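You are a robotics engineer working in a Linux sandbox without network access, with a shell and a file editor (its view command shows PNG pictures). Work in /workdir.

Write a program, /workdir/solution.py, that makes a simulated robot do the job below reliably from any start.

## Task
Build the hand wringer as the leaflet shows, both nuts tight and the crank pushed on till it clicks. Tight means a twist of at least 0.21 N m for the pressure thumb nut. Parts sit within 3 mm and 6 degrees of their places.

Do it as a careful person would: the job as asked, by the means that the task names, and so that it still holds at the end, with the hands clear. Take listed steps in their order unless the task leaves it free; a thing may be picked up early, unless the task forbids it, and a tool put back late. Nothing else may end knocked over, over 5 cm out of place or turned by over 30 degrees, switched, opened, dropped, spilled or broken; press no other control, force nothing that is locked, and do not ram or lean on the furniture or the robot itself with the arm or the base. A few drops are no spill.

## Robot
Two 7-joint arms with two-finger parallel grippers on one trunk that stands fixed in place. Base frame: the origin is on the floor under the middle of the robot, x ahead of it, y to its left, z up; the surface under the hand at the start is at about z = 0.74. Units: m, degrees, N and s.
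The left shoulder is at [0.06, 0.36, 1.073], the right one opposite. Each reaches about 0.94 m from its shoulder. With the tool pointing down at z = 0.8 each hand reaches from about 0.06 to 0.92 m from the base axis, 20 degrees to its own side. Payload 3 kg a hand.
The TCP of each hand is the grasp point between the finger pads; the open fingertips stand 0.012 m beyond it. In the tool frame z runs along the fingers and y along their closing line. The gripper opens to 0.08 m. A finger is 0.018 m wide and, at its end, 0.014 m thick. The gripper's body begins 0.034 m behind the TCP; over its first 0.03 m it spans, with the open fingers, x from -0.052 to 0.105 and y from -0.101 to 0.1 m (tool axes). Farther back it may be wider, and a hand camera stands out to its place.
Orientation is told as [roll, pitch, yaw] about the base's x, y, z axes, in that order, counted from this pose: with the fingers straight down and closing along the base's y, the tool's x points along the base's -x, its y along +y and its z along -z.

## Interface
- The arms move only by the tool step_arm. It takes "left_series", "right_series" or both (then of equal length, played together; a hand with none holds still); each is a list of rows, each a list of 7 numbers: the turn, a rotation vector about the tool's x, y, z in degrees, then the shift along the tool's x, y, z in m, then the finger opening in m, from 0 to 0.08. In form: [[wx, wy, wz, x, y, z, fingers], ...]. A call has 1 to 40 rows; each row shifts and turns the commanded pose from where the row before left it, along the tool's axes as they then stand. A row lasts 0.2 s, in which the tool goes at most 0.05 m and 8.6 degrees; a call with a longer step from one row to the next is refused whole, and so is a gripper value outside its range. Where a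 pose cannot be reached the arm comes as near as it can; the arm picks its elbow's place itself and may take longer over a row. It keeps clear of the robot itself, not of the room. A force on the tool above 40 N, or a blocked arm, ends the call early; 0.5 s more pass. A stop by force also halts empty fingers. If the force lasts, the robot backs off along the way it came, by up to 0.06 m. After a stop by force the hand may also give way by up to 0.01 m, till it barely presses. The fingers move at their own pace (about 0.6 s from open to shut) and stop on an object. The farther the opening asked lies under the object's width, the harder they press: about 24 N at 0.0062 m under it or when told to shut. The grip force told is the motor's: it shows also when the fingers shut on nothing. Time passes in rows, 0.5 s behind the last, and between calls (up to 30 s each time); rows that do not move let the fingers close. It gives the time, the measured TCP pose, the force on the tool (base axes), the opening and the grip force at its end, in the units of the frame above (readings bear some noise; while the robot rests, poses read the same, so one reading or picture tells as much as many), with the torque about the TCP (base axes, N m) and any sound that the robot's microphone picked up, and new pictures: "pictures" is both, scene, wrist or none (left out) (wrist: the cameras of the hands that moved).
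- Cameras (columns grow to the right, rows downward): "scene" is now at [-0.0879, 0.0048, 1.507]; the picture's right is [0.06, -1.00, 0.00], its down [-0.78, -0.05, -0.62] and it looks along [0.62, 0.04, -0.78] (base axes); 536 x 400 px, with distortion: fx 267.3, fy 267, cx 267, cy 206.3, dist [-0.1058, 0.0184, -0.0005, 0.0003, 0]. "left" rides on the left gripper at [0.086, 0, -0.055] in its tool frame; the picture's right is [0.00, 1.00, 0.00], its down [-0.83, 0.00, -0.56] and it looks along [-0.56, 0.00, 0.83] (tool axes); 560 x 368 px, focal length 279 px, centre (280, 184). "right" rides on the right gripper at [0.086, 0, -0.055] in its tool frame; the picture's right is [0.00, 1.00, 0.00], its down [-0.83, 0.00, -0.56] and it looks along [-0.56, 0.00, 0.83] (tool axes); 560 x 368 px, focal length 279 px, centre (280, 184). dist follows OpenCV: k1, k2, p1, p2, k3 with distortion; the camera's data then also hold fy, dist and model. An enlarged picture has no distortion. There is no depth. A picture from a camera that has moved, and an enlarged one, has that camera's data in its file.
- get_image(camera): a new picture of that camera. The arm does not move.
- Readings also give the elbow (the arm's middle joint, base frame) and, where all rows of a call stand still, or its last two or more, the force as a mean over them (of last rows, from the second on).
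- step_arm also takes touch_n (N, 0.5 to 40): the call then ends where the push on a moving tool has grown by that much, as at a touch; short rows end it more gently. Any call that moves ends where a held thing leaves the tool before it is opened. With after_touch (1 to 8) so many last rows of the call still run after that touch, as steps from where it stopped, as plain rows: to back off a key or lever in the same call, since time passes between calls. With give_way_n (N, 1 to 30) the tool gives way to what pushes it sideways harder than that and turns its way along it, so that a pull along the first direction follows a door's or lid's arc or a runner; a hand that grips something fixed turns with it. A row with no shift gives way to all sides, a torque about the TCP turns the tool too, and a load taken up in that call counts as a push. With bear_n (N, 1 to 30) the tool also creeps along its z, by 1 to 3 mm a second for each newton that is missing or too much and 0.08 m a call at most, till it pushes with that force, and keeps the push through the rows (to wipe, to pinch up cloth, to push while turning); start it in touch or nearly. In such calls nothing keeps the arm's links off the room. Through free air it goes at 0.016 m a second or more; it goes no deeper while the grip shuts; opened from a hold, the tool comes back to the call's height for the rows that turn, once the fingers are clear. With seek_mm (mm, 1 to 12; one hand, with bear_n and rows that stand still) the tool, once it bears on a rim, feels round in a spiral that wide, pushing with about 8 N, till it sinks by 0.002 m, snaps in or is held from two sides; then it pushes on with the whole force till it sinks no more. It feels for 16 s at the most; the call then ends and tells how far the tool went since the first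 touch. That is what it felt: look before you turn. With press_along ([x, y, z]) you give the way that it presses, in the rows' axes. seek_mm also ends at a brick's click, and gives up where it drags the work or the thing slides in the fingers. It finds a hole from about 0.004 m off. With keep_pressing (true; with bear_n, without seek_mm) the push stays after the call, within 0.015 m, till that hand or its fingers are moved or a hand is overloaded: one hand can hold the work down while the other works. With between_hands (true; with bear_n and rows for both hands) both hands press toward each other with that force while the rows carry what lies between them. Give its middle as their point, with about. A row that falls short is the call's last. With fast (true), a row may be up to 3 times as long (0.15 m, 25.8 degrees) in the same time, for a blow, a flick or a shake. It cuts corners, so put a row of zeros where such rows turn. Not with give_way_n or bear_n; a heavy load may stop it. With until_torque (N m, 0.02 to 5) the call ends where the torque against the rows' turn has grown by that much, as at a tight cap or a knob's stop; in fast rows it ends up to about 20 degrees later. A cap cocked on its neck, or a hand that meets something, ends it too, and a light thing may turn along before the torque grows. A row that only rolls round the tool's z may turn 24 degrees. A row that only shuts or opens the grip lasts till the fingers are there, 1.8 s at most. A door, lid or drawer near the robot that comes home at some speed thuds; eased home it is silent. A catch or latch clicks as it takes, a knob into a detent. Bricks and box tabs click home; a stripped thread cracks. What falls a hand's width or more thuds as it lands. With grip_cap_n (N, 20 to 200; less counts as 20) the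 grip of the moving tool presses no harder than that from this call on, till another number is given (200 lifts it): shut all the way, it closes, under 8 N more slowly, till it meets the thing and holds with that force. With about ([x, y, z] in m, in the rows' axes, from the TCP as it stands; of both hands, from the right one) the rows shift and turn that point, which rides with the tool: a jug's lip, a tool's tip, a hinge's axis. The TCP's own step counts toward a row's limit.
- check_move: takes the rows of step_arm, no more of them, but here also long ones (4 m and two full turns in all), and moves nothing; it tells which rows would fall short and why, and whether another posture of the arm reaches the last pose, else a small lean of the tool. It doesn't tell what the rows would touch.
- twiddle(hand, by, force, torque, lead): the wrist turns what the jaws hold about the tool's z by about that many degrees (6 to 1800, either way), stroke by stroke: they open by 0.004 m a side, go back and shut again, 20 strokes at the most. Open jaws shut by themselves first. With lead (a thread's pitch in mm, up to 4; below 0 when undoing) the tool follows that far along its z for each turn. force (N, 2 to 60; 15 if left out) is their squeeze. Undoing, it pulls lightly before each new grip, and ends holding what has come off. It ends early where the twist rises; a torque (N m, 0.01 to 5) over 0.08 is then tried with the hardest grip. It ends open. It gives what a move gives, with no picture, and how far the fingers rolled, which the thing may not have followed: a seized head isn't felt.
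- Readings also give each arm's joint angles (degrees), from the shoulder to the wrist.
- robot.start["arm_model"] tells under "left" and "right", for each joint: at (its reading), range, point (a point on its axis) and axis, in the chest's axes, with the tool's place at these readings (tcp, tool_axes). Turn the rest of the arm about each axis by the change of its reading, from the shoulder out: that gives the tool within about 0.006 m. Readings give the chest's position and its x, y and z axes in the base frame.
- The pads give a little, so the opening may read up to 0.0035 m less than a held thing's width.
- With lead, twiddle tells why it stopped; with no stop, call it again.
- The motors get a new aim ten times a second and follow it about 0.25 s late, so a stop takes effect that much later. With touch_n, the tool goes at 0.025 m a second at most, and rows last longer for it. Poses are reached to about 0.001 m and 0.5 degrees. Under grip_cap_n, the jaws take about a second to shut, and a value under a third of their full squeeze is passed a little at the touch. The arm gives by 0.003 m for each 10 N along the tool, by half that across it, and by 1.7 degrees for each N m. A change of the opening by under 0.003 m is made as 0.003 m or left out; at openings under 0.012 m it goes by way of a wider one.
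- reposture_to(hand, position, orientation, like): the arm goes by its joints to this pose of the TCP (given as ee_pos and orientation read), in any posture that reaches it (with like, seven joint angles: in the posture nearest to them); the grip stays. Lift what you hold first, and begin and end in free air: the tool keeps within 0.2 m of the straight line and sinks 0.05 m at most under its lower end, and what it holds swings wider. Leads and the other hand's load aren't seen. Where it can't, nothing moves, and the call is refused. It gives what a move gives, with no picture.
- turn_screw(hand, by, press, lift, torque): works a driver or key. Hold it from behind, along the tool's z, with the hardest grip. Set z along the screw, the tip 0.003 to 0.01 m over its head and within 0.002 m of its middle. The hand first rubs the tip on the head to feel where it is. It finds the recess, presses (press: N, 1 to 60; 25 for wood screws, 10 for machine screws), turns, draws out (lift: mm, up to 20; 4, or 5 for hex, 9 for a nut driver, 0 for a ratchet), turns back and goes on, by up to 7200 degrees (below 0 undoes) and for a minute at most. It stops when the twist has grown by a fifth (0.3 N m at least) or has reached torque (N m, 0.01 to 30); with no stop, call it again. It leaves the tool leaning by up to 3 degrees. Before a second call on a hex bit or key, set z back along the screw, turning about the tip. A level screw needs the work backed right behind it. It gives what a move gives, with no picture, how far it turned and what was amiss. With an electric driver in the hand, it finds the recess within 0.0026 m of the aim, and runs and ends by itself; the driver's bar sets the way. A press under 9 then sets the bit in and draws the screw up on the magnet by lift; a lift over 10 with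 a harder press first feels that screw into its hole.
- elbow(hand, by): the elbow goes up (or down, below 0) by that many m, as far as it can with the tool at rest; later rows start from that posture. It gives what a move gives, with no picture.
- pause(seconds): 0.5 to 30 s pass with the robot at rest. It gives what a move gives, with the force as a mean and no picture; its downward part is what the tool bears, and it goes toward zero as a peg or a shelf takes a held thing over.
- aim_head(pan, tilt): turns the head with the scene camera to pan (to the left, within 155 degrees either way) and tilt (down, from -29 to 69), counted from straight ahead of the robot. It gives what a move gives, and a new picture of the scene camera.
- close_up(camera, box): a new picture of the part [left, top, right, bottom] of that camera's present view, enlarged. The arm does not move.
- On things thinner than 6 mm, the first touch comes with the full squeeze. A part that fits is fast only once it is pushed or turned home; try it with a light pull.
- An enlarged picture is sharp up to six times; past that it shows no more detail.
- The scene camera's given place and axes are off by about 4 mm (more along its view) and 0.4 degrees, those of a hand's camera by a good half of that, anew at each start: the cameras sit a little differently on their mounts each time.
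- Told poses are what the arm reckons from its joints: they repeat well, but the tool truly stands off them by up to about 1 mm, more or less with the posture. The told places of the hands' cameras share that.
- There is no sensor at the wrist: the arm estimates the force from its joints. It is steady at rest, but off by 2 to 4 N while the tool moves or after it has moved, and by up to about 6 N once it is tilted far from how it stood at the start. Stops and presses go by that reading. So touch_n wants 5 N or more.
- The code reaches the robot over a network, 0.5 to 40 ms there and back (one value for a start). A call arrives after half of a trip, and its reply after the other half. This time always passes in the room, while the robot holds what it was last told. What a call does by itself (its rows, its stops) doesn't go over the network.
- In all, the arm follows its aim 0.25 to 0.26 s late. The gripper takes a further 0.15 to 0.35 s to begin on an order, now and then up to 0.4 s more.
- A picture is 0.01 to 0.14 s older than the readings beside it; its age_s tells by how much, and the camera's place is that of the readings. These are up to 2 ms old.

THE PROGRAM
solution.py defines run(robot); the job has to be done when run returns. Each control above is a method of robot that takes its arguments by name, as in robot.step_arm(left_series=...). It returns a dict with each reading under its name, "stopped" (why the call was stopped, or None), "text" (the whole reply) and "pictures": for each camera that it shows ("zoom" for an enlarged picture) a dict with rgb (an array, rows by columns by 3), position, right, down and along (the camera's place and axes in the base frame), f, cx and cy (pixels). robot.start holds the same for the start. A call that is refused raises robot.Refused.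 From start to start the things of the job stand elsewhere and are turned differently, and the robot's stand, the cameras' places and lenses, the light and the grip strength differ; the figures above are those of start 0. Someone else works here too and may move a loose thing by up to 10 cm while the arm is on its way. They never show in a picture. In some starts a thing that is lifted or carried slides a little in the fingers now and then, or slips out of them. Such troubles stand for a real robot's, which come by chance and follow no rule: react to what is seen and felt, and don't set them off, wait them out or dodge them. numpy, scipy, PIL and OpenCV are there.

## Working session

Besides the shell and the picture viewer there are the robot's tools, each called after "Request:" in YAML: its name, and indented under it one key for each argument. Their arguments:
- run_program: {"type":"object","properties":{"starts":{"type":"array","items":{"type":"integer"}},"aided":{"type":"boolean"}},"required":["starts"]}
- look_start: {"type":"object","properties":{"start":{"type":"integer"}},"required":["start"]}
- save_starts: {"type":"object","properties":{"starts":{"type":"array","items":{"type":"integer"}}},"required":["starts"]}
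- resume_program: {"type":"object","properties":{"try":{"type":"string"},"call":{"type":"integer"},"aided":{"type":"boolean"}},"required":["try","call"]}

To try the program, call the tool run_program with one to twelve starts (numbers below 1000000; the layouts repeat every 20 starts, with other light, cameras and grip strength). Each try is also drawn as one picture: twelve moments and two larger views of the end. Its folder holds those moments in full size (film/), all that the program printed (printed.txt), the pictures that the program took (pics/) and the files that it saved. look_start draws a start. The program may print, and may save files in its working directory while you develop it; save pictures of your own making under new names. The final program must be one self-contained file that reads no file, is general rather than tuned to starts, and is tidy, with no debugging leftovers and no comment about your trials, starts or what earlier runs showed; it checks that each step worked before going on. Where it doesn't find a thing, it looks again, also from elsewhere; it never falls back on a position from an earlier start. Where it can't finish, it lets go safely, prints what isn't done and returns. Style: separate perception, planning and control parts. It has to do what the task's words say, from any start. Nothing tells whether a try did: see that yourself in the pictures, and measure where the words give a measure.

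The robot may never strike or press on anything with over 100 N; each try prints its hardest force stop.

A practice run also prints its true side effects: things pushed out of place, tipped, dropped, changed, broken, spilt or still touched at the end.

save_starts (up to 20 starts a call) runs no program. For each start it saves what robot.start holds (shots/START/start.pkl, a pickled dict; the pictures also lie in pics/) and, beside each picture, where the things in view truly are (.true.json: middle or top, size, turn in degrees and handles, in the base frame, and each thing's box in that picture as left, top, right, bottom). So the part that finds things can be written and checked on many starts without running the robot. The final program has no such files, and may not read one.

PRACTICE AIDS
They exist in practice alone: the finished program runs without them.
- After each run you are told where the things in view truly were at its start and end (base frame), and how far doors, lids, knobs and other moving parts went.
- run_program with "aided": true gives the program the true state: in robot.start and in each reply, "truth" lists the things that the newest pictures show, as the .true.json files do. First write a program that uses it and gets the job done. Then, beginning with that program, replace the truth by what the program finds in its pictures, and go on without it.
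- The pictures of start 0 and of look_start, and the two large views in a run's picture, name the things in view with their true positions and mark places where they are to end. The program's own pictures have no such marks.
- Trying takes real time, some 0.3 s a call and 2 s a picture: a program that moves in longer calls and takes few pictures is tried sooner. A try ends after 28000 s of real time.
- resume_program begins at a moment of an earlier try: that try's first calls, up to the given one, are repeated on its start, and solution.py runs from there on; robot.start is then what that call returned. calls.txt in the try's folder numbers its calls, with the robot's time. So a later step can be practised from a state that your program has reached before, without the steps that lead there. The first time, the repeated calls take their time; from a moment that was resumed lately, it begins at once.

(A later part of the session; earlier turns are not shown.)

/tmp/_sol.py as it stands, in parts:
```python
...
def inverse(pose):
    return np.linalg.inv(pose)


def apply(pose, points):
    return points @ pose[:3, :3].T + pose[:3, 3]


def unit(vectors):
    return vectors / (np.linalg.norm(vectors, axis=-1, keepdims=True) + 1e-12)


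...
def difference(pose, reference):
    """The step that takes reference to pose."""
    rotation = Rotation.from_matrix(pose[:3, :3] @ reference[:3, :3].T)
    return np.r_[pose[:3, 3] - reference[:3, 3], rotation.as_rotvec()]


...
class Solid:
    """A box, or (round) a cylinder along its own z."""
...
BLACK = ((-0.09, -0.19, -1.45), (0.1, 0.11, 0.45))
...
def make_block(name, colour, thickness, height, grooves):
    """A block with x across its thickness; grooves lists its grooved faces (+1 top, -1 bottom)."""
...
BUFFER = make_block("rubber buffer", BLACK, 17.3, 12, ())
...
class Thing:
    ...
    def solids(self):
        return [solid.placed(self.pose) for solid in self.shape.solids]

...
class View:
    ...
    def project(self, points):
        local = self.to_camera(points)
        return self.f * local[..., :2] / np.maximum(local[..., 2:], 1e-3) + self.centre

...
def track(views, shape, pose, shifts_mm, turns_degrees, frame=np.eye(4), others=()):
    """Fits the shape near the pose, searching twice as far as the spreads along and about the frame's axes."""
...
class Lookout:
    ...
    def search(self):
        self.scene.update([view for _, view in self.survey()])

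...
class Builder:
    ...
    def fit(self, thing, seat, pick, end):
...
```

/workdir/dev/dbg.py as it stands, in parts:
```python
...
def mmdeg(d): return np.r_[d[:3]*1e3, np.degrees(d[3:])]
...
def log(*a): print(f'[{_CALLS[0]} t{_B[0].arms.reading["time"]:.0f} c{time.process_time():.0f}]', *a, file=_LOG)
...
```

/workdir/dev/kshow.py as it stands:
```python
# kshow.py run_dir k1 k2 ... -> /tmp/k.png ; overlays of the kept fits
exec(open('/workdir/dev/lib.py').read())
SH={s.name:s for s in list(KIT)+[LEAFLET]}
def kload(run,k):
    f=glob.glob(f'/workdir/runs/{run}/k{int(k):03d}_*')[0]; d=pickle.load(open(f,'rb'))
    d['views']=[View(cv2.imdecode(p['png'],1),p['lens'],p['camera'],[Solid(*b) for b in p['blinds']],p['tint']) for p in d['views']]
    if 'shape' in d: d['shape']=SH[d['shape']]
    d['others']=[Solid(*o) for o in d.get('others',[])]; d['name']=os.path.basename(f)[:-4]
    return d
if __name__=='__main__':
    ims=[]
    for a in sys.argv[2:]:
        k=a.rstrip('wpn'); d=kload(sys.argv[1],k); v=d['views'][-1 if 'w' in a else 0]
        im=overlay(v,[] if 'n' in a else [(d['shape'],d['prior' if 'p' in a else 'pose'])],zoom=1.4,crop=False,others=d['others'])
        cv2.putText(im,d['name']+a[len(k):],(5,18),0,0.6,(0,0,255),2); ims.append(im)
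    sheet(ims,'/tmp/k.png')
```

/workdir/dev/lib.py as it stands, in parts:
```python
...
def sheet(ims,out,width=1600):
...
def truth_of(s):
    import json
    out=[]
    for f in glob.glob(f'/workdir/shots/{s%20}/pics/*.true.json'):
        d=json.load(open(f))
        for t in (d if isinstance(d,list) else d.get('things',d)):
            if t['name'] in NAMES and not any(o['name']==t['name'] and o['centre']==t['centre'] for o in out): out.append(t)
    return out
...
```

View /tmp/k.png

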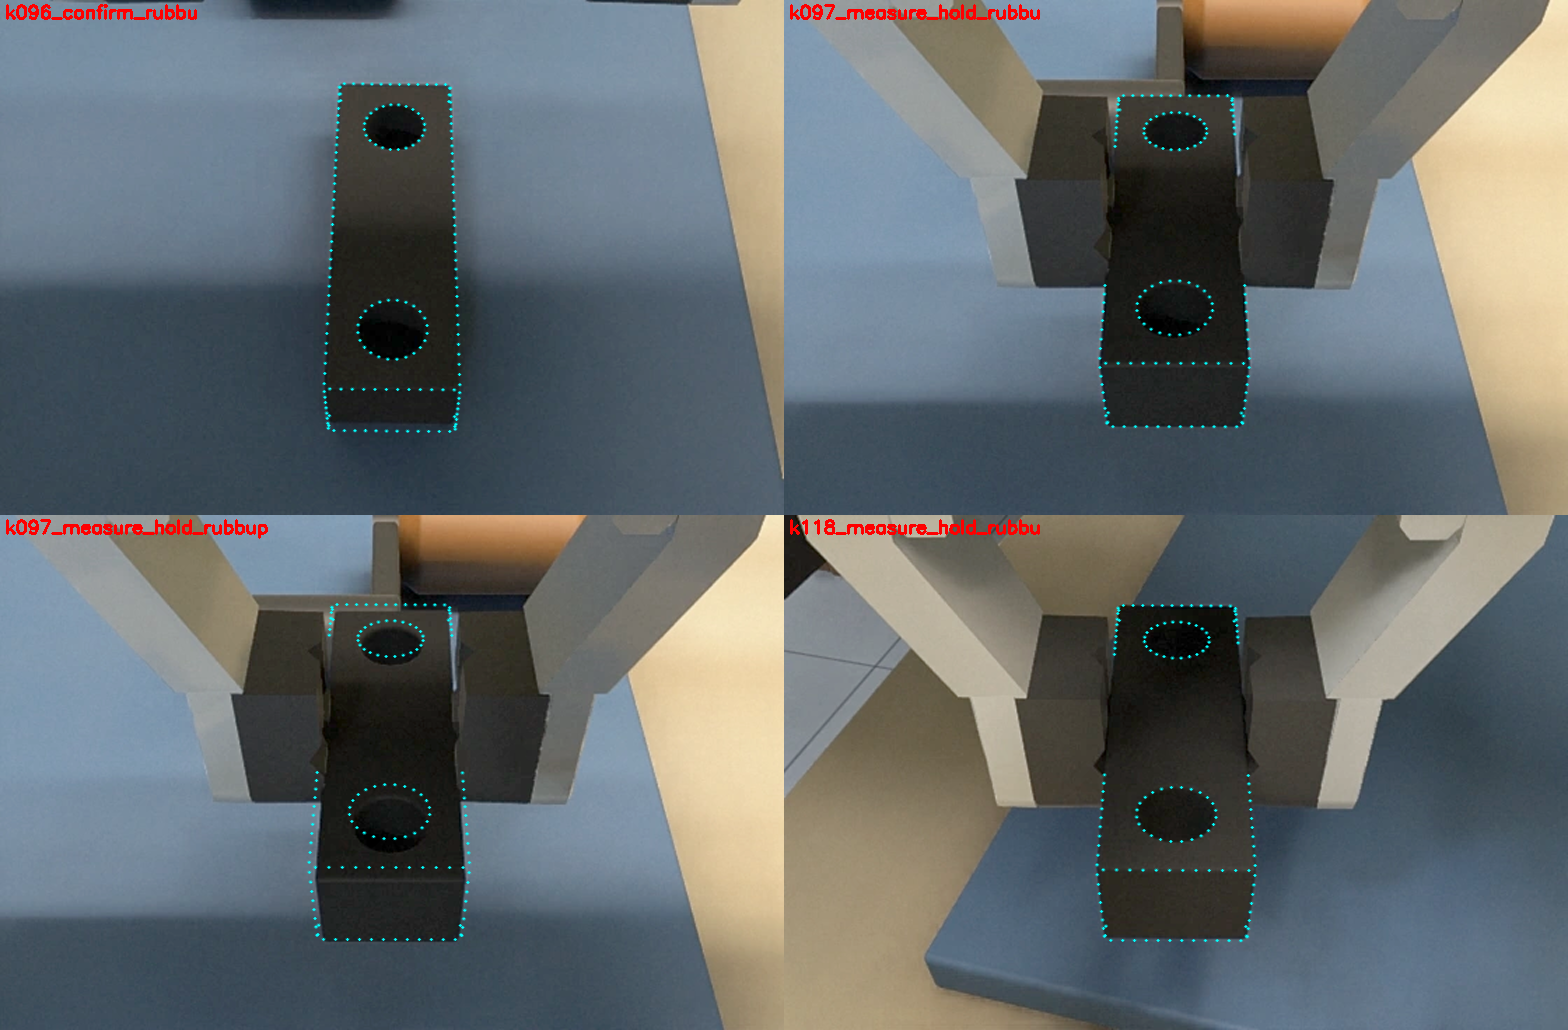

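```bash
cd /workdir && cat > /tmp/a.py <<'E'
exec(open('/workdir/dev/kshow.py').read().split("if __name__")[0])
for s in (0,2,3): print([(t['name'],t['size']) for t in truth_of(s) if 'buffer' in t['name'] or 'top bearing' in t['name']])
ims=[]
for run,k in (('014_start40',97),('014_start40',118),('014_start47',[l for l in open('runs/014_start47/log.txt') if 'measure_hold rubbu' in l][0].split()[3][1:]),('014_start43',[l for l in open('runs/014_start43/log.txt') if 'measure_hold rubbu' in l][0].split()[3][1:])):
    d=kload(run,k); v=d['views'][0]
    p=v.project(apply(d['pose'],BUFFER.points)); lo=np.clip(p.min(0)-15,0,None).astype(int); hi=(p.max(0)+15).astype(int)
    im=v.rgb[lo[1]:hi[1],lo[0]:hi[0],::-1]
    im=(255*(im/140).clip(0,1)**0.6).astype(np.uint8)[::-1,::-1]
    ims.append(cv2.resize(im,None,fx=2.8,fy=2.8,interpolation=cv2.INTER_CUBIC))
sheet(ims,'/tmp/k.png',1700)
E
python /tmp/a.py
```

```text
[('top bearing block', [0.018, 0.054, 0.018]), ('rubber buffer', [0.018, 0.054, 0.012]), ('top bearing block', [0.018, 0.054, 0.018]), ('rubber buffer', [0.018, 0.054, 0.012])]
[('top bearing block', [0.018, 0.054, 0.018]), ('rubber buffer', [0.018, 0.054, 0.012]), ('top bearing block', [0.018, 0.054, 0.018]), ('rubber buffer', [0.018, 0.054, 0.012])]
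[('top bearing block', [0.018, 0.054, 0.018]), ('rubber buffer', [0.018, 0.054, 0.012]), ('top bearing block', [0.018, 0.054, 0.018]), ('rubber buffer', [0.018, 0.054, 0.012])]
```

View /tmp/k.png

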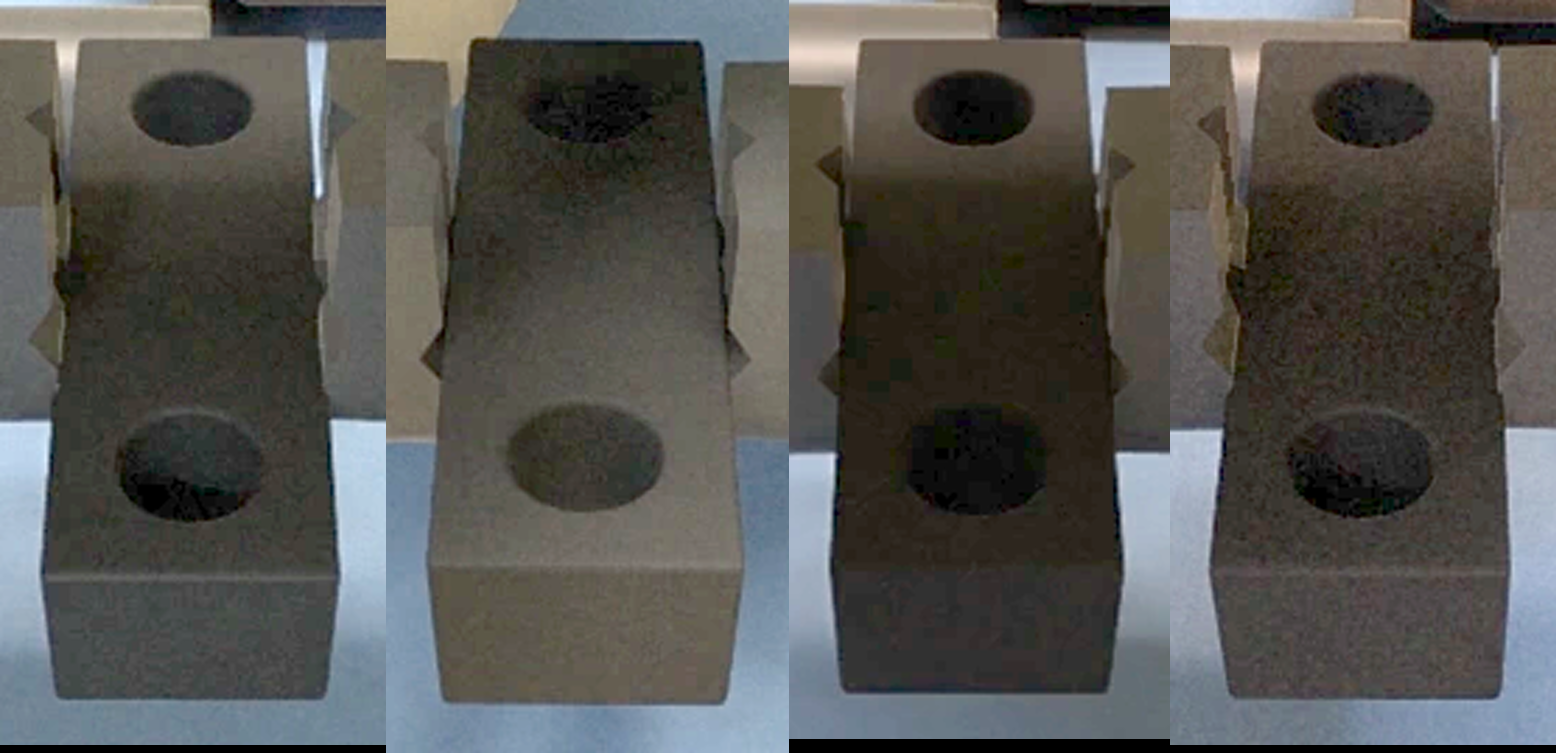

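```bash
cd /workdir && cat > /tmp/a.py <<'E'
exec(open('/workdir/dev/kshow.py').read().split("if __name__")[0])
import re
def squashed(shape,f):
    e=shape.edges.copy(); e[:,0]*=f; e[:,3]*=f; e[:,3:]=unit(e[:,3:])
    s=shape.solids[0]
    return replace(shape,solids=[Solid(s.pose,s.half*[f,1,1])],edges=[e])
B=make_block("b",BLACK,18,12,())
for s in (40,42,43,46,47):
    L=open(f'runs/014_start{s}/log.txt').read().splitlines()
    for i,l in enumerate(L):
        if 'measure_hold rubbu' in l and 'creep' in L[i-1] and 'free' in L[i-1] or ('measure_hold rubbu' in l and 'confirm' in ''.join(L[i-4:i])):
            k=l.split()[3][1:]; d=kload(f'014_start{s}',k); v=d['views'][0]
            w=[re.search(r'w (\S+)',m).group(1) for m in L[i:i+12] if 'creep' in m][:1]
            out=[]
            for f in (1,.98,.96,.94,.92,.9,.88):
                sh=squashed(B,f); fit=track([v],sh,d['prior'],(4,1.3,4),(.5,8,.5),d['frame'])
                o=mmdeg(difference(inverse(d['frame'])@fit.pose,inverse(d['frame'])@d['prior']))
                out.append(f'{fit.support:.3f}({o[0]:.1f},{o[2]:.1f},{o[4]:.1f})')
            print(s,k,w,' '.join(out))
E
python /tmp/a.py; grep "confirm rubbu" runs/014_start4[02367]/log.txt | cut -c1-130| sed -E 's/ t[0-9]+ c[0-9]+//; s/ +/ /g'
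```

```text
40 097 ['0.0166'] 0.891(-5.5,5.5,-4.3) 0.920(-4.6,4.8,-3.8) 0.889(-3.4,3.7,-2.5) 0.845(-2.0,2.6,-1.7) 0.789(-0.5,1.6,-1.0) 0.786(1.2,0.6,-0.8) 0.744(2.5,-0.3,-0.1)
40 118 ['0.017'] 0.848(-2.5,2.0,-1.3) 0.869(-1.7,1.4,-0.9) 0.826(-0.3,0.4,-0.3) 0.778(1.2,-0.6,0.4) 0.755(2.6,-1.6,1.0) 0.730(4.0,-2.6,1.7) 0.707(5.4,-3.5,2.3)
42 100 ['0.017'] 0.898(-6.5,5.9,-4.2) 0.916(-5.6,5.2,-3.7) 0.866(-4.2,4.1,-2.5) 0.839(-2.2,2.9,-2.2) 0.809(-0.6,1.8,-1.4) 0.782(1.0,0.7,-0.7) 0.761(2.9,-0.6,0.1)
42 113 ['0.017'] 0.876(-3.2,1.8,-1.8) 0.901(-2.4,1.1,-1.3) 0.868(-1.0,0.2,-0.7) 0.832(0.5,-0.8,-0.0) 0.803(1.9,-1.8,0.6) 0.781(3.2,-2.7,1.2) 0.772(4.7,-3.7,1.8)
43 110 ['0.0166'] 0.878(-6.1,6.0,-4.2) 0.905(-5.2,5.3,-3.7) 0.875(-3.9,4.2,-2.4) 0.843(-2.8,3.4,-1.8) 0.801(-0.8,2.2,-1.5) 0.779(0.6,1.2,-0.8) 0.743(2.0,0.3,-0.2)
43 123 ['0.017'] 0.820(-2.8,1.9,-1.6) 0.847(-2.0,1.3,-1.1) 0.822(-0.7,0.4,-0.6) 0.785(0.9,-0.7,0.1) 0.771(2.4,-1.6,0.7) 0.767(3.9,-2.7,1.4) 0.744(5.4,-3.7,2.0)
46 109 ['0.0162'] 0.864(-6.5,6.4,-4.5) 0.894(-5.6,5.7,-3.9) 0.869(-4.4,4.5,-2.7) 0.829(-3.0,3.5,-1.9) 0.775(-1.5,2.4,-1.2) 0.773(0.3,1.3,-0.9) 0.742(1.7,0.2,-0.1)
46 122 ['0.0165'] 0.829(-5.8,5.6,-3.1) 0.858(-4.9,4.9,-2.6) 0.817(-3.6,3.8,-1.6) 0.794(-2.6,3.0,-1.1) 0.757(-1.7,2.2,-0.5) 0.738(-0.4,1.1,0.4) 0.760(2.1,-0.1,-0.2)
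47 109 ['0.0168'] 0.769(-6.6,6.3,-4.2) 0.827(-5.2,5.3,-3.5) 0.834(-4.1,4.4,-2.5) 0.786(-2.8,3.4,-1.5) 0.751(-0.7,2.1,-1.2) 0.721(0.8,1.0,-0.5) 0.701(2.8,-0.4,0.3)
47 120 ['0.0168'] 0.805(-6.2,5.6,-4.2) 0.856(-5.1,4.8,-3.7) 0.852(-4.1,4.0,-3.0) 0.788(-2.2,2.7,-2.2) 0.767(-0.4,1.4,-1.4) 0.744(1.1,0.3,-0.7) 0.708(2.3,-0.5,-0.1)
47 133 ['0.0168'] 0.835(-6.3,6.0,-4.2) 0.884(-5.3,5.2,-3.6) 0.877(-4.1,4.3,-3.0) 0.821(-2.8,3.0,-1.5) 0.816(-0.6,1.8,-1.3) 0.792(1.0,0.6,-0.5) 0.767(2.5,-0.6,0.3)
47 157 ['0.0168'] 0.827(-3.2,2.4,-2.0) 0.873(-2.3,1.6,-1.6) 0.869(-1.1,0.8,-1.0) 0.818(0.6,-0.4,-0.2) 0.806(2.2,-1.6,0.5) 0.792(3.8,-2.7,1.3) 0.790(5.4,-3.9,2.0)
runs/014_start40/log.txt:[337] k096 confirm rubbu s=0.84 n=182 [ 0.69 -0.22 -1.76 -0.02 -0.65 0.09]
runs/014_start40/log.txt:[406] k117 confirm rubbu s=0.71 n=182 [-0.05 -0.39 0.39 -0.12 -0.02 -0.01]
runs/014_start40/log.txt:[790] k160 confirm rubbu s=0.21 n=181 [ 2.05 -2.83 -0.51 -0.48 -0.66 0.32]
runs/014_start40/log.txt:[914] k173 confirm rubbu s=0.21 n=183 [-4.2 2.37 0.25 0.01 0.1 -0.46]
runs/014_start42/log.txt:[351] k099 confirm rubbu s=0.86 n=182 [ 0.51 0.06 -1.23 0.05 -0.39 -0.04]
runs/014_start42/log.txt:[394] k112 confirm rubbu s=0.85 n=182 [-0.34 0.39 0.48 0.23 0.16 0.09]
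runs/014_start43/log.txt:[422] k109 confirm rubbu s=0.85 n=181 [ 0.69 -0.1 -1.5 0.46 -0.34 0.04]
runs/014_start43/log.txt:[467] k122 confirm rubbu s=0.76 n=181 [-0.32 -0.4 0.22 -0.14 0.16 0.07]
runs/014_start46/log.txt:[406] k108 confirm rubbu s=0.85 n=182 [ 0.46 0.09 -1.57 0.05 -0.41 0.01]
runs/014_start46/log.txt:[452] k121 confirm rubbu s=0.86 n=181 [ 0.35 0.36 -1.77 -0.53 -0.72 -0.19]
runs/014_start47/log.txt:[419] k108 confirm rubbu s=0.81 n=182 [ 0.51 -0.26 -1.67 -0.36 -0.42 0.05]
runs/014_start47/log.txt:[455] k119 confirm rubbu s=0.83 n=183 [ 0.37 0.68 -1.11 0.09 0.14 0.13]
runs/014_start47/log.txt:[499] k132 confirm rubbu s=0.84 n=163 [-1.03 0.12 0.5 -1.68 -0.02 -0.45]
runs/014_start47/log.txt:[577] k153 confirm rubbu s=0.02 n=183 [ 0. 0.51 0.04 0. -0. 0.26]
runs/014_start47/log.txt:[597] k156 confirm rubbu s=0.76 n=182 [-0.2 -0.57 0.59 -0.24 0.12 0.17]
```

```bash
cd /workdir && for s in 40 42 43 46 47; do grep -A3 "recognise rubbu -> rubbu" runs/014_start$s/log.txt | grep -E "recognise|WAY" | head -4 | cut -c1-150| sed -E 's/ t[0-9]+ c[0-9]+//; s/ +/ /g'; done; cat src/30_finding.py
```

```text
[333] k095 recognise rubbu -> rubbu q=1.00 [ 444.29 -314.97 760.57] d [-4.2 0.25 5.57 -0.12 2.98 -0.06] LEAN
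[334] WAY advance right pick [ 0.44 -0.31 0.77] yaw 0 lean 3 open 0.037 w 0.017 cost 0.4 end [0.48 0.18 0.87] yaw 13 lean 0 open 0.037 cost 
[401] k116 recognise rubbu -> rubbu q=1.18 [390.01 268.1 755.11] d [-0.54 0.17 -0.86 -3.36 3.59 0.34] flat
[402] WAY advance right pick [0.39 0.27 0.76] yaw 105 lean 0 open 0.037 w 0.017 cost 0.5 end [ 0.52 -0.01 0.87] yaw 13 lean 0 open 0.029 cos
[347] k098 recognise rubbu -> rubbu q=1.08 [ 644.43 -365.5 760.07] d [-3.66 -0.49 5.07 -0.14 3.03 0.17] LEAN
[348] WAY advance right pick [ 0.64 -0.37 0.77] yaw 0 lean 3 open 0.037 w 0.017 cost 0.4 end [0.59 0.05 0.86] yaw 84 lean 0 open 0.029 cost 
[390] k111 recognise rubbu -> rubbu q=1.17 [596.09 421.95 755.16] d [ 0.11 0.27 0.16 0.07 0.05 -0.47] flat
[391] WAY advance left pick [0.6 0.42 0.76] yaw -54 lean 0 open 0.037 w 0.017 cost 0.4 end [0.79 0.03 0.87] yaw -96 lean 0 open 0.037 cost 2
[418] k108 recognise rubbu -> rubbu q=1.05 [ 453.62 -272.41 760.51] d [-4.3 0.4 5.51 -0.44 2.96 -0.22] LEAN
[419] WAY advance right pick [ 0.45 -0.27 0.77] yaw 3 lean 3 open 0.037 w 0.017 cost 0.5 end [0.53 0.19 0.87] yaw 10 lean 0 open 0.037 cost 
[463] k121 recognise rubbu -> rubbu q=1.05 [338.52 227.95 746.33] d [-0.28 -0.04 0.33 -0.13 -0.04 -0.06] flat
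[464] WAY advance right pick [0.34 0.23 0.75] yaw 47 lean 0 open 0.037 w 0.017 cost 0.5 end [ 0.56 -0. 0.87] yaw 10 lean 0 open 0.037 cost
[402] k107 recognise rubbu -> rubbu q=1.04 [ 593.55 -365.4 760.55] d [-4.79 0.15 5.55 -0.01 3.11 0.1 ] LEAN
[403] WAY advance right pick [ 0.59 -0.37 0.77] yaw -0 lean 3 open 0.037 w 0.017 cost 0.5 end [0.58 0.05 0.87] yaw 89 lean 0 open 0.037 cost
[447] k120 recognise rubbu -> rubbu q=1.08 [500.91 77.99 750.98] d [-3.76 0.89 4.98 1.78 2.03 0.52] LEAN
[448] WAY advance left pick [0.5 0.08 0.76] yaw -47 lean 7 open 0.037 w 0.017 cost 0.6 end [0.77 0.04 0.87] yaw -91 lean 10 open 0.037 cost 
[415] k107 recognise rubbu -> rubbu q=1.02 [ 445.11 -364.7 760.64] d [-3.82 -0.58 5.64 0.13 2.74 0.13] LEAN
[416] WAY advance right pick [ 0.45 -0.36 0.77] yaw 0 lean 3 open 0.029 w 0.017 cost 0.3 end [0.47 0.11 0.86] yaw 11 lean 0 open 0.029 cost 
[451] k118 recognise rubbu -> rubbu q=1.11 [382.38 309.69 760.3 ] d [ 0.48 -3.37 5.3 -2.65 -0.98 0.09] LEAN
[452] WAY advance right pick [0.38 0.31 0.77] yaw 107 lean 3 open 0.037 w 0.017 cost 0.4 end [ 0.51 -0.08 0.86] yaw 11 lean 0 open 0.029 cos
# ---------------------------------------------------------------- perception: finding things

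SURE, PLAUSIBLE = 0.95, 0.6
CELL = 3 * MM
CHART_X, CHART_Y = np.arange(0.15, 1.1, CELL), np.arange(-0.75, 0.75, CELL)
CHART = grid(CHART_X, CHART_Y)


def disc(radius):
    return cv2.getStructuringElement(cv2.MORPH_ELLIPSE, (2 * radius + 1,) * 2)


def chart(view, layer, level):
    """A layer of the picture as seen from above, on a level plane."""
    pixels = view.project(np.c_[CHART, np.full(len(CHART), level)]).reshape(len(CHART_X), len(CHART_Y), 2)
    return cv2.remap(layer, np.clip(pixels, -10, 1e4).astype(np.float32), None, cv2.INTER_LINEAR)


class Ground:
    """The table's bare wood and the boards that lie on it."""

    def __init__(self, views):
        top = TABLE_Z + BOARD_THICKNESS
        wood, blue = (sum(chart(view, view.colour_map(colour), level) for view in views) for colour, level in
                      ((WOOD, TABLE_Z), (BLUE, top)))
        wood, blue = (cv2.morphologyEx(np.uint8(mask), cv2.MORPH_OPEN, disc(1))
                      for mask in ((wood > 0.6) & (blue < 0.6), (blue > 0.6) & (wood < 0.7)))
        _, patches, sizes, _ = cv2.connectedComponentsWithStats(cv2.dilate(wood | blue, disc(2)))
        self.table = cv2.morphologyEx(np.uint8(patches == 1 + sizes[1:, -1].argmax()), cv2.MORPH_CLOSE, disc(20))
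        self.bare = CELL * self.table * np.maximum(*(cv2.distanceTransform(m, cv2.DIST_L2, 3) for m in (wood, blue)))
        self.boards = []
        outlines = cv2.findContours(cv2.morphologyEx(blue, cv2.MORPH_CLOSE, disc(4)), cv2.RETR_EXTERNAL,
                                    cv2.CHAIN_APPROX_SIMPLE)[0]
        for outline in outlines:
            if cv2.contourArea(outline) * CELL ** 2 > 0.015:
                centre, size, yaw = cv2.minAreaRect(np.float32((outline[:, 0, ::-1] * CELL + CHART[0]) / MM))
                pose = at_mm(*centre) @ shift(Z * (top - BOARD_THICKNESS / 2)) @ turn(Z, yaw)
                self.boards.append(Solid(pose, np.r_[np.array(size) * MM + CELL, BOARD_THICKNESS] / 2))

    def levels(self, points, grown=0.0):
        flat = np.c_[points[:, :2], np.full(len(points), TABLE_Z + BOARD_THICKNESS / 2)]
        return TABLE_Z + BOARD_THICKNESS * np.any([board.gap(flat) < grown for board in self.boards], 0)

    def level(self, position):
        return float(np.max(self.levels(np.array([position]))))

    def put_down(self, shape, pose, eye):
        """The pose slid along the line of sight until it touches the ground, and laid flat if it nearly is."""
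        points, sight = apply(pose, shape.points), pose[:3, 3] - eye
        least, most = (np.min(points[:, 2] - self.levels(points, doubt)) - shape.stand for doubt in (4 * MM, -4 * MM))
        pose = shift(-np.clip(0, least, most) * sight / sight[2]) @ pose
        flat = levelled(shape, pose)
        return pose if flat is None else flat

    def block(self, spot):
        self.bare = np.minimum(self.bare, np.linalg.norm(CHART - spot, axis=1).reshape(self.bare.shape) - 0.03)

    def room(self, points):
        """How far round each point the table or a board is bare and level."""
        cells = np.clip(np.round((points[:, :2] - CHART[0]) / CELL), 0, np.array(self.bare.shape) - 1)
        return self.bare[tuple(cells.astype(int).T)]


def colour_spots(view, shape, ground, known):
    """The places on the table that show the shape's colour and are not explained by known things."""
    middle = apply(shape.resting(np.eye(4), 0, 0, 0, TABLE_Z + BOARD_THICKNESS / 2), shape.solids[0].pose[:3, 3])
    layer = view.colour_map(shape.colour) * ~view.silhouette(solids_of(known), 1)
    if shape.size < 0.1:
        layer = layer * (0.1 + view.detail)
    cells = np.max(shape.solids[0].half) / CELL
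    amount = cv2.GaussianBlur(chart(view, layer, middle[2]) * ground.table, (0, 0), 0.4 * cells)
    peaks = (amount == cv2.dilate(amount, np.ones((int(1.2 * cells) | 1,) * 2, np.uint8))) & (amount > 0.03)
    return sorted(zip(amount[peaks], CHART[peaks.ravel()] - middle[:2]), key=lambda spot: -spot[0])


def colour_agreement(view, shape, pose):
    """How much of the silhouette has the shape's colour, less what is neither table nor board round about it."""
    def share(colour, points):
        pixels = view.project(points)
        column, row = np.round(pixels[view.shows(pixels)]).astype(int).T
        return view.colour_map(colour)[row, column].sum() / (view.clear[row, column].sum() + 1)

    inside, outside = colour_probes(view, shape, pose, 3 * MM)
    bare = min(1.0, (share(WOOD, outside) + share(BLUE, outside)) / 0.7)
    return share(shape.colour, inside) - 0.3 * share(shape.colour, outside) - 0.6 * (1 - bare)


def share_in_view(view, shape, pose, others=()):
    points = apply(pose, thinned(shape.points, 80))
    seen = view.shows(view.project(points))
    for solid in others:
        seen &= ~solid.hides(points, view.eye)
    column, row = np.round(view.project(points[seen])).astype(int).T
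    return view.clear[row, column].sum() / len(points)


def rated(view, shape, fit):
    """The fit as a thing, with a quality that counts edges, colour and the usual way of lying."""
    return Thing(shape, fit.pose, fit.support + 0.3 * colour_agreement(view, shape, fit.pose) + 0.03 * shape.upright(fit.pose))


def cross_checked(views, thing, ground, others):
    """The thing fitted to all the pictures that show it, with its mean quality in them."""
    shape = thing.shape
    showing = [view for view in views if share_in_view(view, shape, thing.pose, others) > 0.7]
    if not showing:
        return replace(thing, quality=0.7 * thing.quality)
    leans = 1 if shape.size > 0.1 else 5
    pose = refine(showing, shape, thing.pose, stiffness((8, 8, 2), (leans, leans, 10)), 5 * MM).pose
    each = [max(rated(view, shape, refine([view], shape, start, stiffness(2, 1), 4 * MM)).quality
                for start in (pose, thing.pose)) for view in showing]
    return Thing(shape, ground.put_down(shape, pose, showing[0].eye), float(np.mean(each)))


def match_at(view, shape, spot, window, level, leaning=False, others=()):
    """The best match of the shape lying within a window round the spot, or None."""
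    tolerance = max(2.5 * MM, shape.size / 45)
    poses = [shape.resting(rest, yaw, *spot[:2], level) for rest, yaw in shape.attitudes]
    if leaning:
        poses += [turned(pose, axis, lean) for pose in poses for lean in (-15, 15)
                  for axis in pose[:3, :3].T if abs(axis[2]) < 0.5]
    shifts = grid(steps(-window, window, tolerance), steps(-window, window, tolerance), [0])
    hold = stiffness((8, 8, 5), (10, 10, 10)) if leaning else stiffness((8, 8, 1.5), (0.5, 0.5, 10))
    ranked = scan(view, shape, poses, shifts, tolerance, others=others)[:10 if leaning else 4]
    fits = [refine([view], shape, pose, hold, 1.3 * tolerance, others=others) for _, pose in ranked]
    return max((rated(view, shape, fit) for fit in fits), key=lambda thing: thing.quality, default=None)


def match_on(ground, view, shape, spot, window, others=()):
    """As match_at; a small thing at a board's rim may also lie on the other level, or lean."""
    levels = {ground.level(spot[:2] + offset) for offset in grid((-0.025, 0.025), (-0.025, 0.025))}
    thing = match_at(view, shape, spot, window, ground.level(spot), others=others)
    if thing and 0.5 < thing.quality < SURE + 0.1 and len(levels) > 1 and shape.size < 0.1:
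        leaning = match_at(view, shape, thing.pose[:3, 3], 0.012, np.mean(list(levels)), True, others)
        return leaning if leaning and leaning.quality > thing.quality + 0.03 else thing
    return thing


def sightings(views, shape, count, ground, known):
    """Likely places of count things of the shape, each fitted to all the pictures that show it."""
    spots = sorted(((rank - amount, view, spot) for view in views
                    for rank, (amount, spot) in enumerate(colour_spots(view, shape, ground, known)[:count + 3])),
                   key=lambda entry: entry[0])
    found = []
    for _, view, spot in spots:
        sure = pick_out([thing for thing in found if thing.quality > SURE], {shape: count}, known)
        if len(sure) == count:
            break
        if any(np.linalg.norm(thing.pose[:2, 3] - spot) < 0.4 * shape.size for thing in sure):
            continue
        thing = match_on(ground, view, shape, spot, 0.012 + 0.17 * shape.size)
        if thing and thing.quality > PLAUSIBLE:
            found.append(cross_checked(views, thing, ground, solids_of(known)))
    return found


def take_stock(views, wanted, ground, known):
    """Candidates for the wanted things; those that are sure narrow the search for the next."""
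    found = []
    for shape, count in wanted.items():
        sure = pick_out([t for t in found if t.quality > SURE + (0.1 if t.shape in BLOCKS else -0.1)], wanted, known)
        found += sightings(views, shape, count, ground, [*known, *sure])
    return found


def overlap(thing, other):
    """Whether two things claim the same room."""
    return any(np.mean(solid.gap(apply(a.pose, a.shape.points)) < MM) > 0.15
               for a, b in ((thing, other), (other, thing)) for solid in b.solids())


def pick_out(candidates, wanted, known):
    """Of the candidates the best that keep clear of each other and of the known things, as many as wanted."""
    chosen = []
    for thing in sorted(candidates, key=lambda thing: -thing.quality):
        if (sum(t.shape is thing.shape for t in chosen) < wanted[thing.shape]
                and not any(overlap(thing, other) for other in (*known, *chosen))):
            chosen.append(thing)
    return chosen


def find_leaflet(views):
    """The leaflet stands behind the work and faces the robot."""
    found = []
    for view in views:
        poses = [shift([0.85, 0, TABLE_Z]) @ turn(Z, yaw) for yaw in range(-40, 41, 4)]
        shifts = grid(steps(-0.3, 0.3, 0.012), steps(-0.4, 0.4, 0.012), [0])
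        for _, pose in scan(view, LEAFLET, poses, shifts, 0.012)[:2]:
            found.append(rated(view, LEAFLET, refine(views, LEAFLET, pose, stiffness((20, 20, 1), (0.5, 0.5, 5)), 0.015)))
    return max(found, key=lambda thing: thing.quality, default=None)


def levelled(shape, pose):
    """The pose laid flat on the table or a board if it nearly is, else None."""
    upward = max((side * axis for axis in pose[:3, :3].T for side in (-1, 1)), key=lambda axis: axis[2])
    lean = np.degrees(np.arccos(min(1.0, upward[2])))
    flat = turned(pose, unit(np.cross(upward, Z)), lean)
    bottom = apply(flat, shape.points)[:, 2].min() - shape.stand
    drop = min((bottom - level for level in (TABLE_Z, TABLE_Z + BOARD_THICKNESS)), key=abs)
    return shift(-Z * drop) @ flat if abs(drop) < 3.5 * MM and lean < min(4, 0.25 / shape.size) else None


def settled(view, thing, ground, others):
    """The thing fitted closely, resting on the ground unless the picture clearly shows otherwise."""
    shape = thing.shape
    leaning = stiffness(6, (0.1 if shape in ROLLERS else 8, 8, 8), thing.pose)
    free = refine([view], shape, thing.pose, leaning, 2.5 * MM, others=others)
    start = ground.put_down(shape, free.pose, view.eye)
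    hold = leaning + stiffness((6, 6, 1.5), 90)
    if levelled(shape, start) is not None:
        hold = stiffness((6, 6, 0.5), (0.2, 0.2, 8))
    resting = refine([view], shape, start, hold, 2 * MM, others=others)
    points = apply(free.pose, shape.points)
    afloat = min([distance(start, free.pose)] + [abs(solid.gap(points).min()) for solid in others])
    doubt = np.clip(afloat / 0.05, 0.06, 0.25)
    return rated(view, shape, max(resting, replace(free, support=free.support - doubt), key=lambda fit: fit.support))


def recognise(view, thing, ground, others):
    """What a close picture shows where the thing is thought to be; blocks may have been mistaken for each other."""
    fit = track([view], thing.shape, thing.pose, (5, 5, 1), (1, 1, 4), others=others)
    found = [settled(view, replace(thing, pose=fit.pose), ground, others)]
    for shape in BLOCKS if thing.shape in BLOCKS else [thing.shape]:
        if shape is thing.shape or max(t.quality for t in found) < SURE + 0.15:
            match = match_on(ground, view, shape, thing.pose[:3, 3], 0.018, others)
            found += [settled(view, match, ground, others)] if match else []
    return max(found, key=lambda candidate: candidate.quality + 0.05 * (candidate.shape is thing.shape))


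class Scene:
    """What is known of the table and the things on it."""

    def __init__(self):
        self.things, self.mistakes, self.ground, self.bed = [], [], None, None

    def loose(self, shape):
        return [thing for thing in self.things if thing.shape is shape and not thing.fixed]

    def besides(self, *things):
        return [thing for thing in self.things if thing not in things]

    def cover(self, thing, *ignored):
        """The solids of the other things that stand near enough to hide it."""
        return solids_of(other for other in self.besides(thing, *ignored) if other.shape is not LEAFLET
                         and distance(other.pose, thing.pose) < 0.15 + (other.shape.size + thing.shape.size) / 2)

    def assembly(self):
        return [thing for thing in self.things if thing.fixed and thing.shape is not LEAFLET]

    def move_bed(self, pose):
        change = pose @ inverse(self.bed.pose)
        for thing in self.assembly():
            thing.pose = change @ thing.pose

    def find_workplace(self, views):
        """Finds the ground, the leaflet and the bed; returns whether the bed was seen."""
        self.ground, leaflet = Ground(views), find_leaflet(views)
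        self.things = [replace(leaflet, fixed=True)] if leaflet and leaflet.quality > 0.4 else []
        beds = [bed for bed in sightings(views, BED, 1, self.ground, self.things) if bed.quality > PLAUSIBLE]
        if beds:
            self.bed = replace(max(beds, key=lambda bed: bed.quality), fixed=True)
            self.things.append(self.bed)
        return bool(beds)

    def missing(self, things):
        counts = {shape: count - sum(thing.shape is shape for thing in things) for shape, count in KIT.items()}
        return {shape: count for shape, count in counts.items() if count > 0}

    def update(self, views):
        """Looks afresh for all that is loose; earlier sightings still count, but for less."""
        known = [thing for thing in self.things if thing.fixed]
        wanted = self.missing(known)
        found = take_stock(views, wanted, self.ground, known)
        for thing in found:
            thing.quality -= 0.2 * sum(mistake.shape is thing.shape and distance(mistake.pose, thing.pose) < 0.02
                                       for mistake in self.mistakes)
        found += [replace(thing, quality=0.88 * thing.quality) for thing in self.besides(*known) if thing.shape in wanted]
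        self.things = known + pick_out([thing for thing in found if thing.quality > PLAUSIBLE], wanted, known)

    def forget(self, thing):
        self.things = self.besides(thing)
```

```bash
cd /workdir && cat > dev/lg.sh <<'E'
#!/bin/bash
# lg.sh run from to : log lines of calls from..to, compact
awk -v a=$2 -v b=$3 '{n=substr($1,2)+0; if (n>=a && n<=b) print}' /workdir/runs/$1/log.txt | sed -E 's/ t[0-9]+ c[0-9]+//; s/ +/ /g; s/\[ /[/g; s/ \]/]/g' | cut -c1-${4:-150}
E
chmod +x dev/lg.sh; dev/lg.sh 014_start41 60 90; echo; dev/lg.sh 014_start44 78 126; echo; dev/lg.sh 014_start45 80 130 190
```

```text
[63] k015 confirm lowbl s=0.82 n=225 [0.18 0.09 0. 0.12 -0.02 -0.14]
[64] creep free [-0.24 -0.05 -0.34 -0.17 0.2 0.04] F [1. -0.5 1.4] w 0.0378
[65] creep free [0.01 0.05 -0.24 -0.08 -0.3 0.04] F [-0.1 1.4 2.5] w 0.0378
[69] k016 measure_hold lowbl s=0.91 n=198 [0.29 -0.01 -0.32 0.47 -0.55 -0.09]
[69] held [0.08 -0.01 -0. 0.47 -0.08 -0.09]
[72] k017 measure_hold lowbl s=0.92 n=199 [0.18 0.01 -0.29 0.06 -0.32 -0.]
[72] held [0.06 -0. -0.02 0.53 -0.06 -0.1]
[72] k018 find_bed bedbe s=0.85 n=637 [0.36 0.39 -0.29 -0.04 -0.06 -0.24]
[75] k019 measure_hold lowbl s=0.93 n=199 [0.19 -0.01 -0.28 -0. -0.35 0.04]
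[75] held [0.05 -0.01 -0.03 0.53 -0.06 -0.05]
[75] k020 find_bed bedbe s=0.86 n=589 [0.07 0.05 -0.22 -0.05 -0.03 -0.01]
[77] creep free [-0.46 0.69 0.35 -0.42 -0.03 -0.2] F [1.2 -0.3 0.4] w 0.0178
[77] feed lowbl True to 108.0 at 108.4 off [-0.54 -0.63 0. 0.15 -0.4 -0.2]
[78] creep free [-0.12 -0.46 -0.65 0. 0. 0.] F [1.1 -0.2 0.9] w 0.0178
[78] feed lowbl True to 63.0 at 62.4 off [-0.06 -0.62 0. 0.15 -0.4 -0.2]
[85] k021 find_bed bedbe s=0.86 n=495 [-0.42 -0.13 -0.19 -0.09 -0.01 0.03]
[85] k022 SEATED lowbl end -1 s=0.87 [-0.36 -2.45 1.32 -0.27 0.08 -0.38]
[85] TROUBLE in advance : the lower bearing block does not sit in its place
[85] recover None

[81] k021 find_bed bedbe s=0.86 n=298 [0.25 -1.33 0.06 -0.07 0.11 0.06]
[81] k022 SEATED lowbl end 1 s=0.78 [1.47 -0.01 -0.32 -0.11 -1.14 0.34]
[86] k023 recognise lowbl -> lowbl q=0.52 [266.09 247.32 760.06] d [-7.02 -5.58 3.89 24.32 -0.33 0.94] LEAN
[86] TROUBLE in advance : the lower bearing block is not where it was seen
[86] recover None
[111] k024 stock topba:1.20 rubbu:1.20 rubbu:1.18 topbl:1.15 topbl:1.15 dritr:1.12 midbl:1.11 midbl:1.10 thunu:1.10 cracr:1.09 thunu:1.07 redro:1.03 c
[116] k025 recognise lowbl -> lowbl q=0.60 [272.76 206.37 766.99] d [-4.2 18.97 -0.01 -0. 0.81 -0.29] flat
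[120] k026 recognise lowbl -> lowbl q=0.68 [273.45 157.44 769.13] d [-2.02 7.51 20.23 89.3 0.51 -0.37] flat
[124] k027 recognise lowbl -> lowbl q=0.61 [288.1 318.53 768.56] d [1.56 -17.65 9.56 93.96 2.92 -2.95] LEAN
[124] TROUBLE in advance : the lower bearing block is not where it was seen
[124] recover None
[125] TROUBLE in recover : the left arm cannot get back: it found no way there; nothing moved
[125] recover None
[126] TROUBLE in recover : the left arm cannot get back: it found no way there; nothing moved
[126] END

[81] k021 find_bed bedbe s=0.78 n=428 [0.02 -0.13 -0.02 -0.07 0.08 -0.03]
[81] k022 SEATED lowbl end 1 s=0.80 [-0.43 1.16 -0.38 0.05 0.09 0.1]
[86] k023 recognise lowbl -> lowbl q=1.17 [555.29 -24.99 748.66] d [0.26 -1.1 -0.24 -0.01 -0.2 -0.44] flat
[86] NOWAY advance
[88] WAY relay left pick [0.56 -0.02 0.76] yaw -104 lean 0 open 0.074 w 0.054 cost 0.8 end [0.71 0.05 0.76] yaw -0 lean 0 open 0.074 cost 0.9
[92] k024 confirm lowbl s=0.82 n=245 [-1.96 -0.18 -0.3 0.33 -0.14 0.28]
[93] creep free [0.49 -0.1 -0.65 -0.05 -0.24 -0.25] F [-0.4 0.4 1.4] w 0.074
[94] creep free [0.43 0.42 0.45 -0.12 0.29 0.25] F [-0.9 -0.1 0.6] w 0.074
[98] k025 measure_hold lowbl s=0.81 n=215 [0.16 -0.36 -0.67 -0.08 -0.44 0.21]
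[98] held [-0.16 -0.35 -0.34 -0.08 -0.07 0.21]
[101] creep free [0.16 -0.26 0.19 -0.12 -0.28 -0.01] F [1. 0.5 1.6] w 0.0536
[102] creep free [-0.04 0.34 1.19 0.18 0.12 -0.01] F [-1.6 1.1 2.7] w 0.0536
[109] k026 recognise lowbl -> lowbl q=1.10 [704.36 46.17 748.89] d [-0.58 0.8 0.3 -0.05 -0.07 -0.3] flat
[109] NOWAY advance
[110] WAY relay left pick [0.7 0.05 0.76] yaw -0 lean 30 open 0.074 w 0.054 cost 2.0 end [0.69 0.04 0.77] yaw -156 lean 60 open 0.074 cost 3.0
[114] k027 confirm lowbl s=0.80 n=245 [0.28 -0. -0.46 -0.12 0.1 0.16]
[115] creep TOUCH [0.72 -2.08 9.48 -0.1 -0.45 0.] F [-0.1 1.8 1.4] w 0.0736
[115] TROUBLE in advance : the fingers met something on the way to the lower bearing block
[115] recover None
[123] k028 recognise lowbl -> lowbl q=1.09 [704.45 46.18 748.89] d [-0.19 0.02 0.46 0.1 -0.08 -0.04] flat
[123] NOWAY advance
[124] WAY relay left pick [0.7 0.05 0.76] yaw -0 lean 30 open 0.074 w 0.054 cost 2.0 end [0.69 0.04 0.77] yaw -156 lean 60 open 0.074 cost 3.0
[128] k029 confirm lowbl s=0.80 n=245 [0.15 -0.03 -0.34 -0.13 0.12 0.02]
[129] creep TOUCH [1.15 -1.38 9.87 -0.24 -0.28 -0.08] F [0. 2.4 0.9] w 0.0736
[129] TROUBLE in advance : the fingers met something on the way to the lower bearing block
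[129] recover None
```

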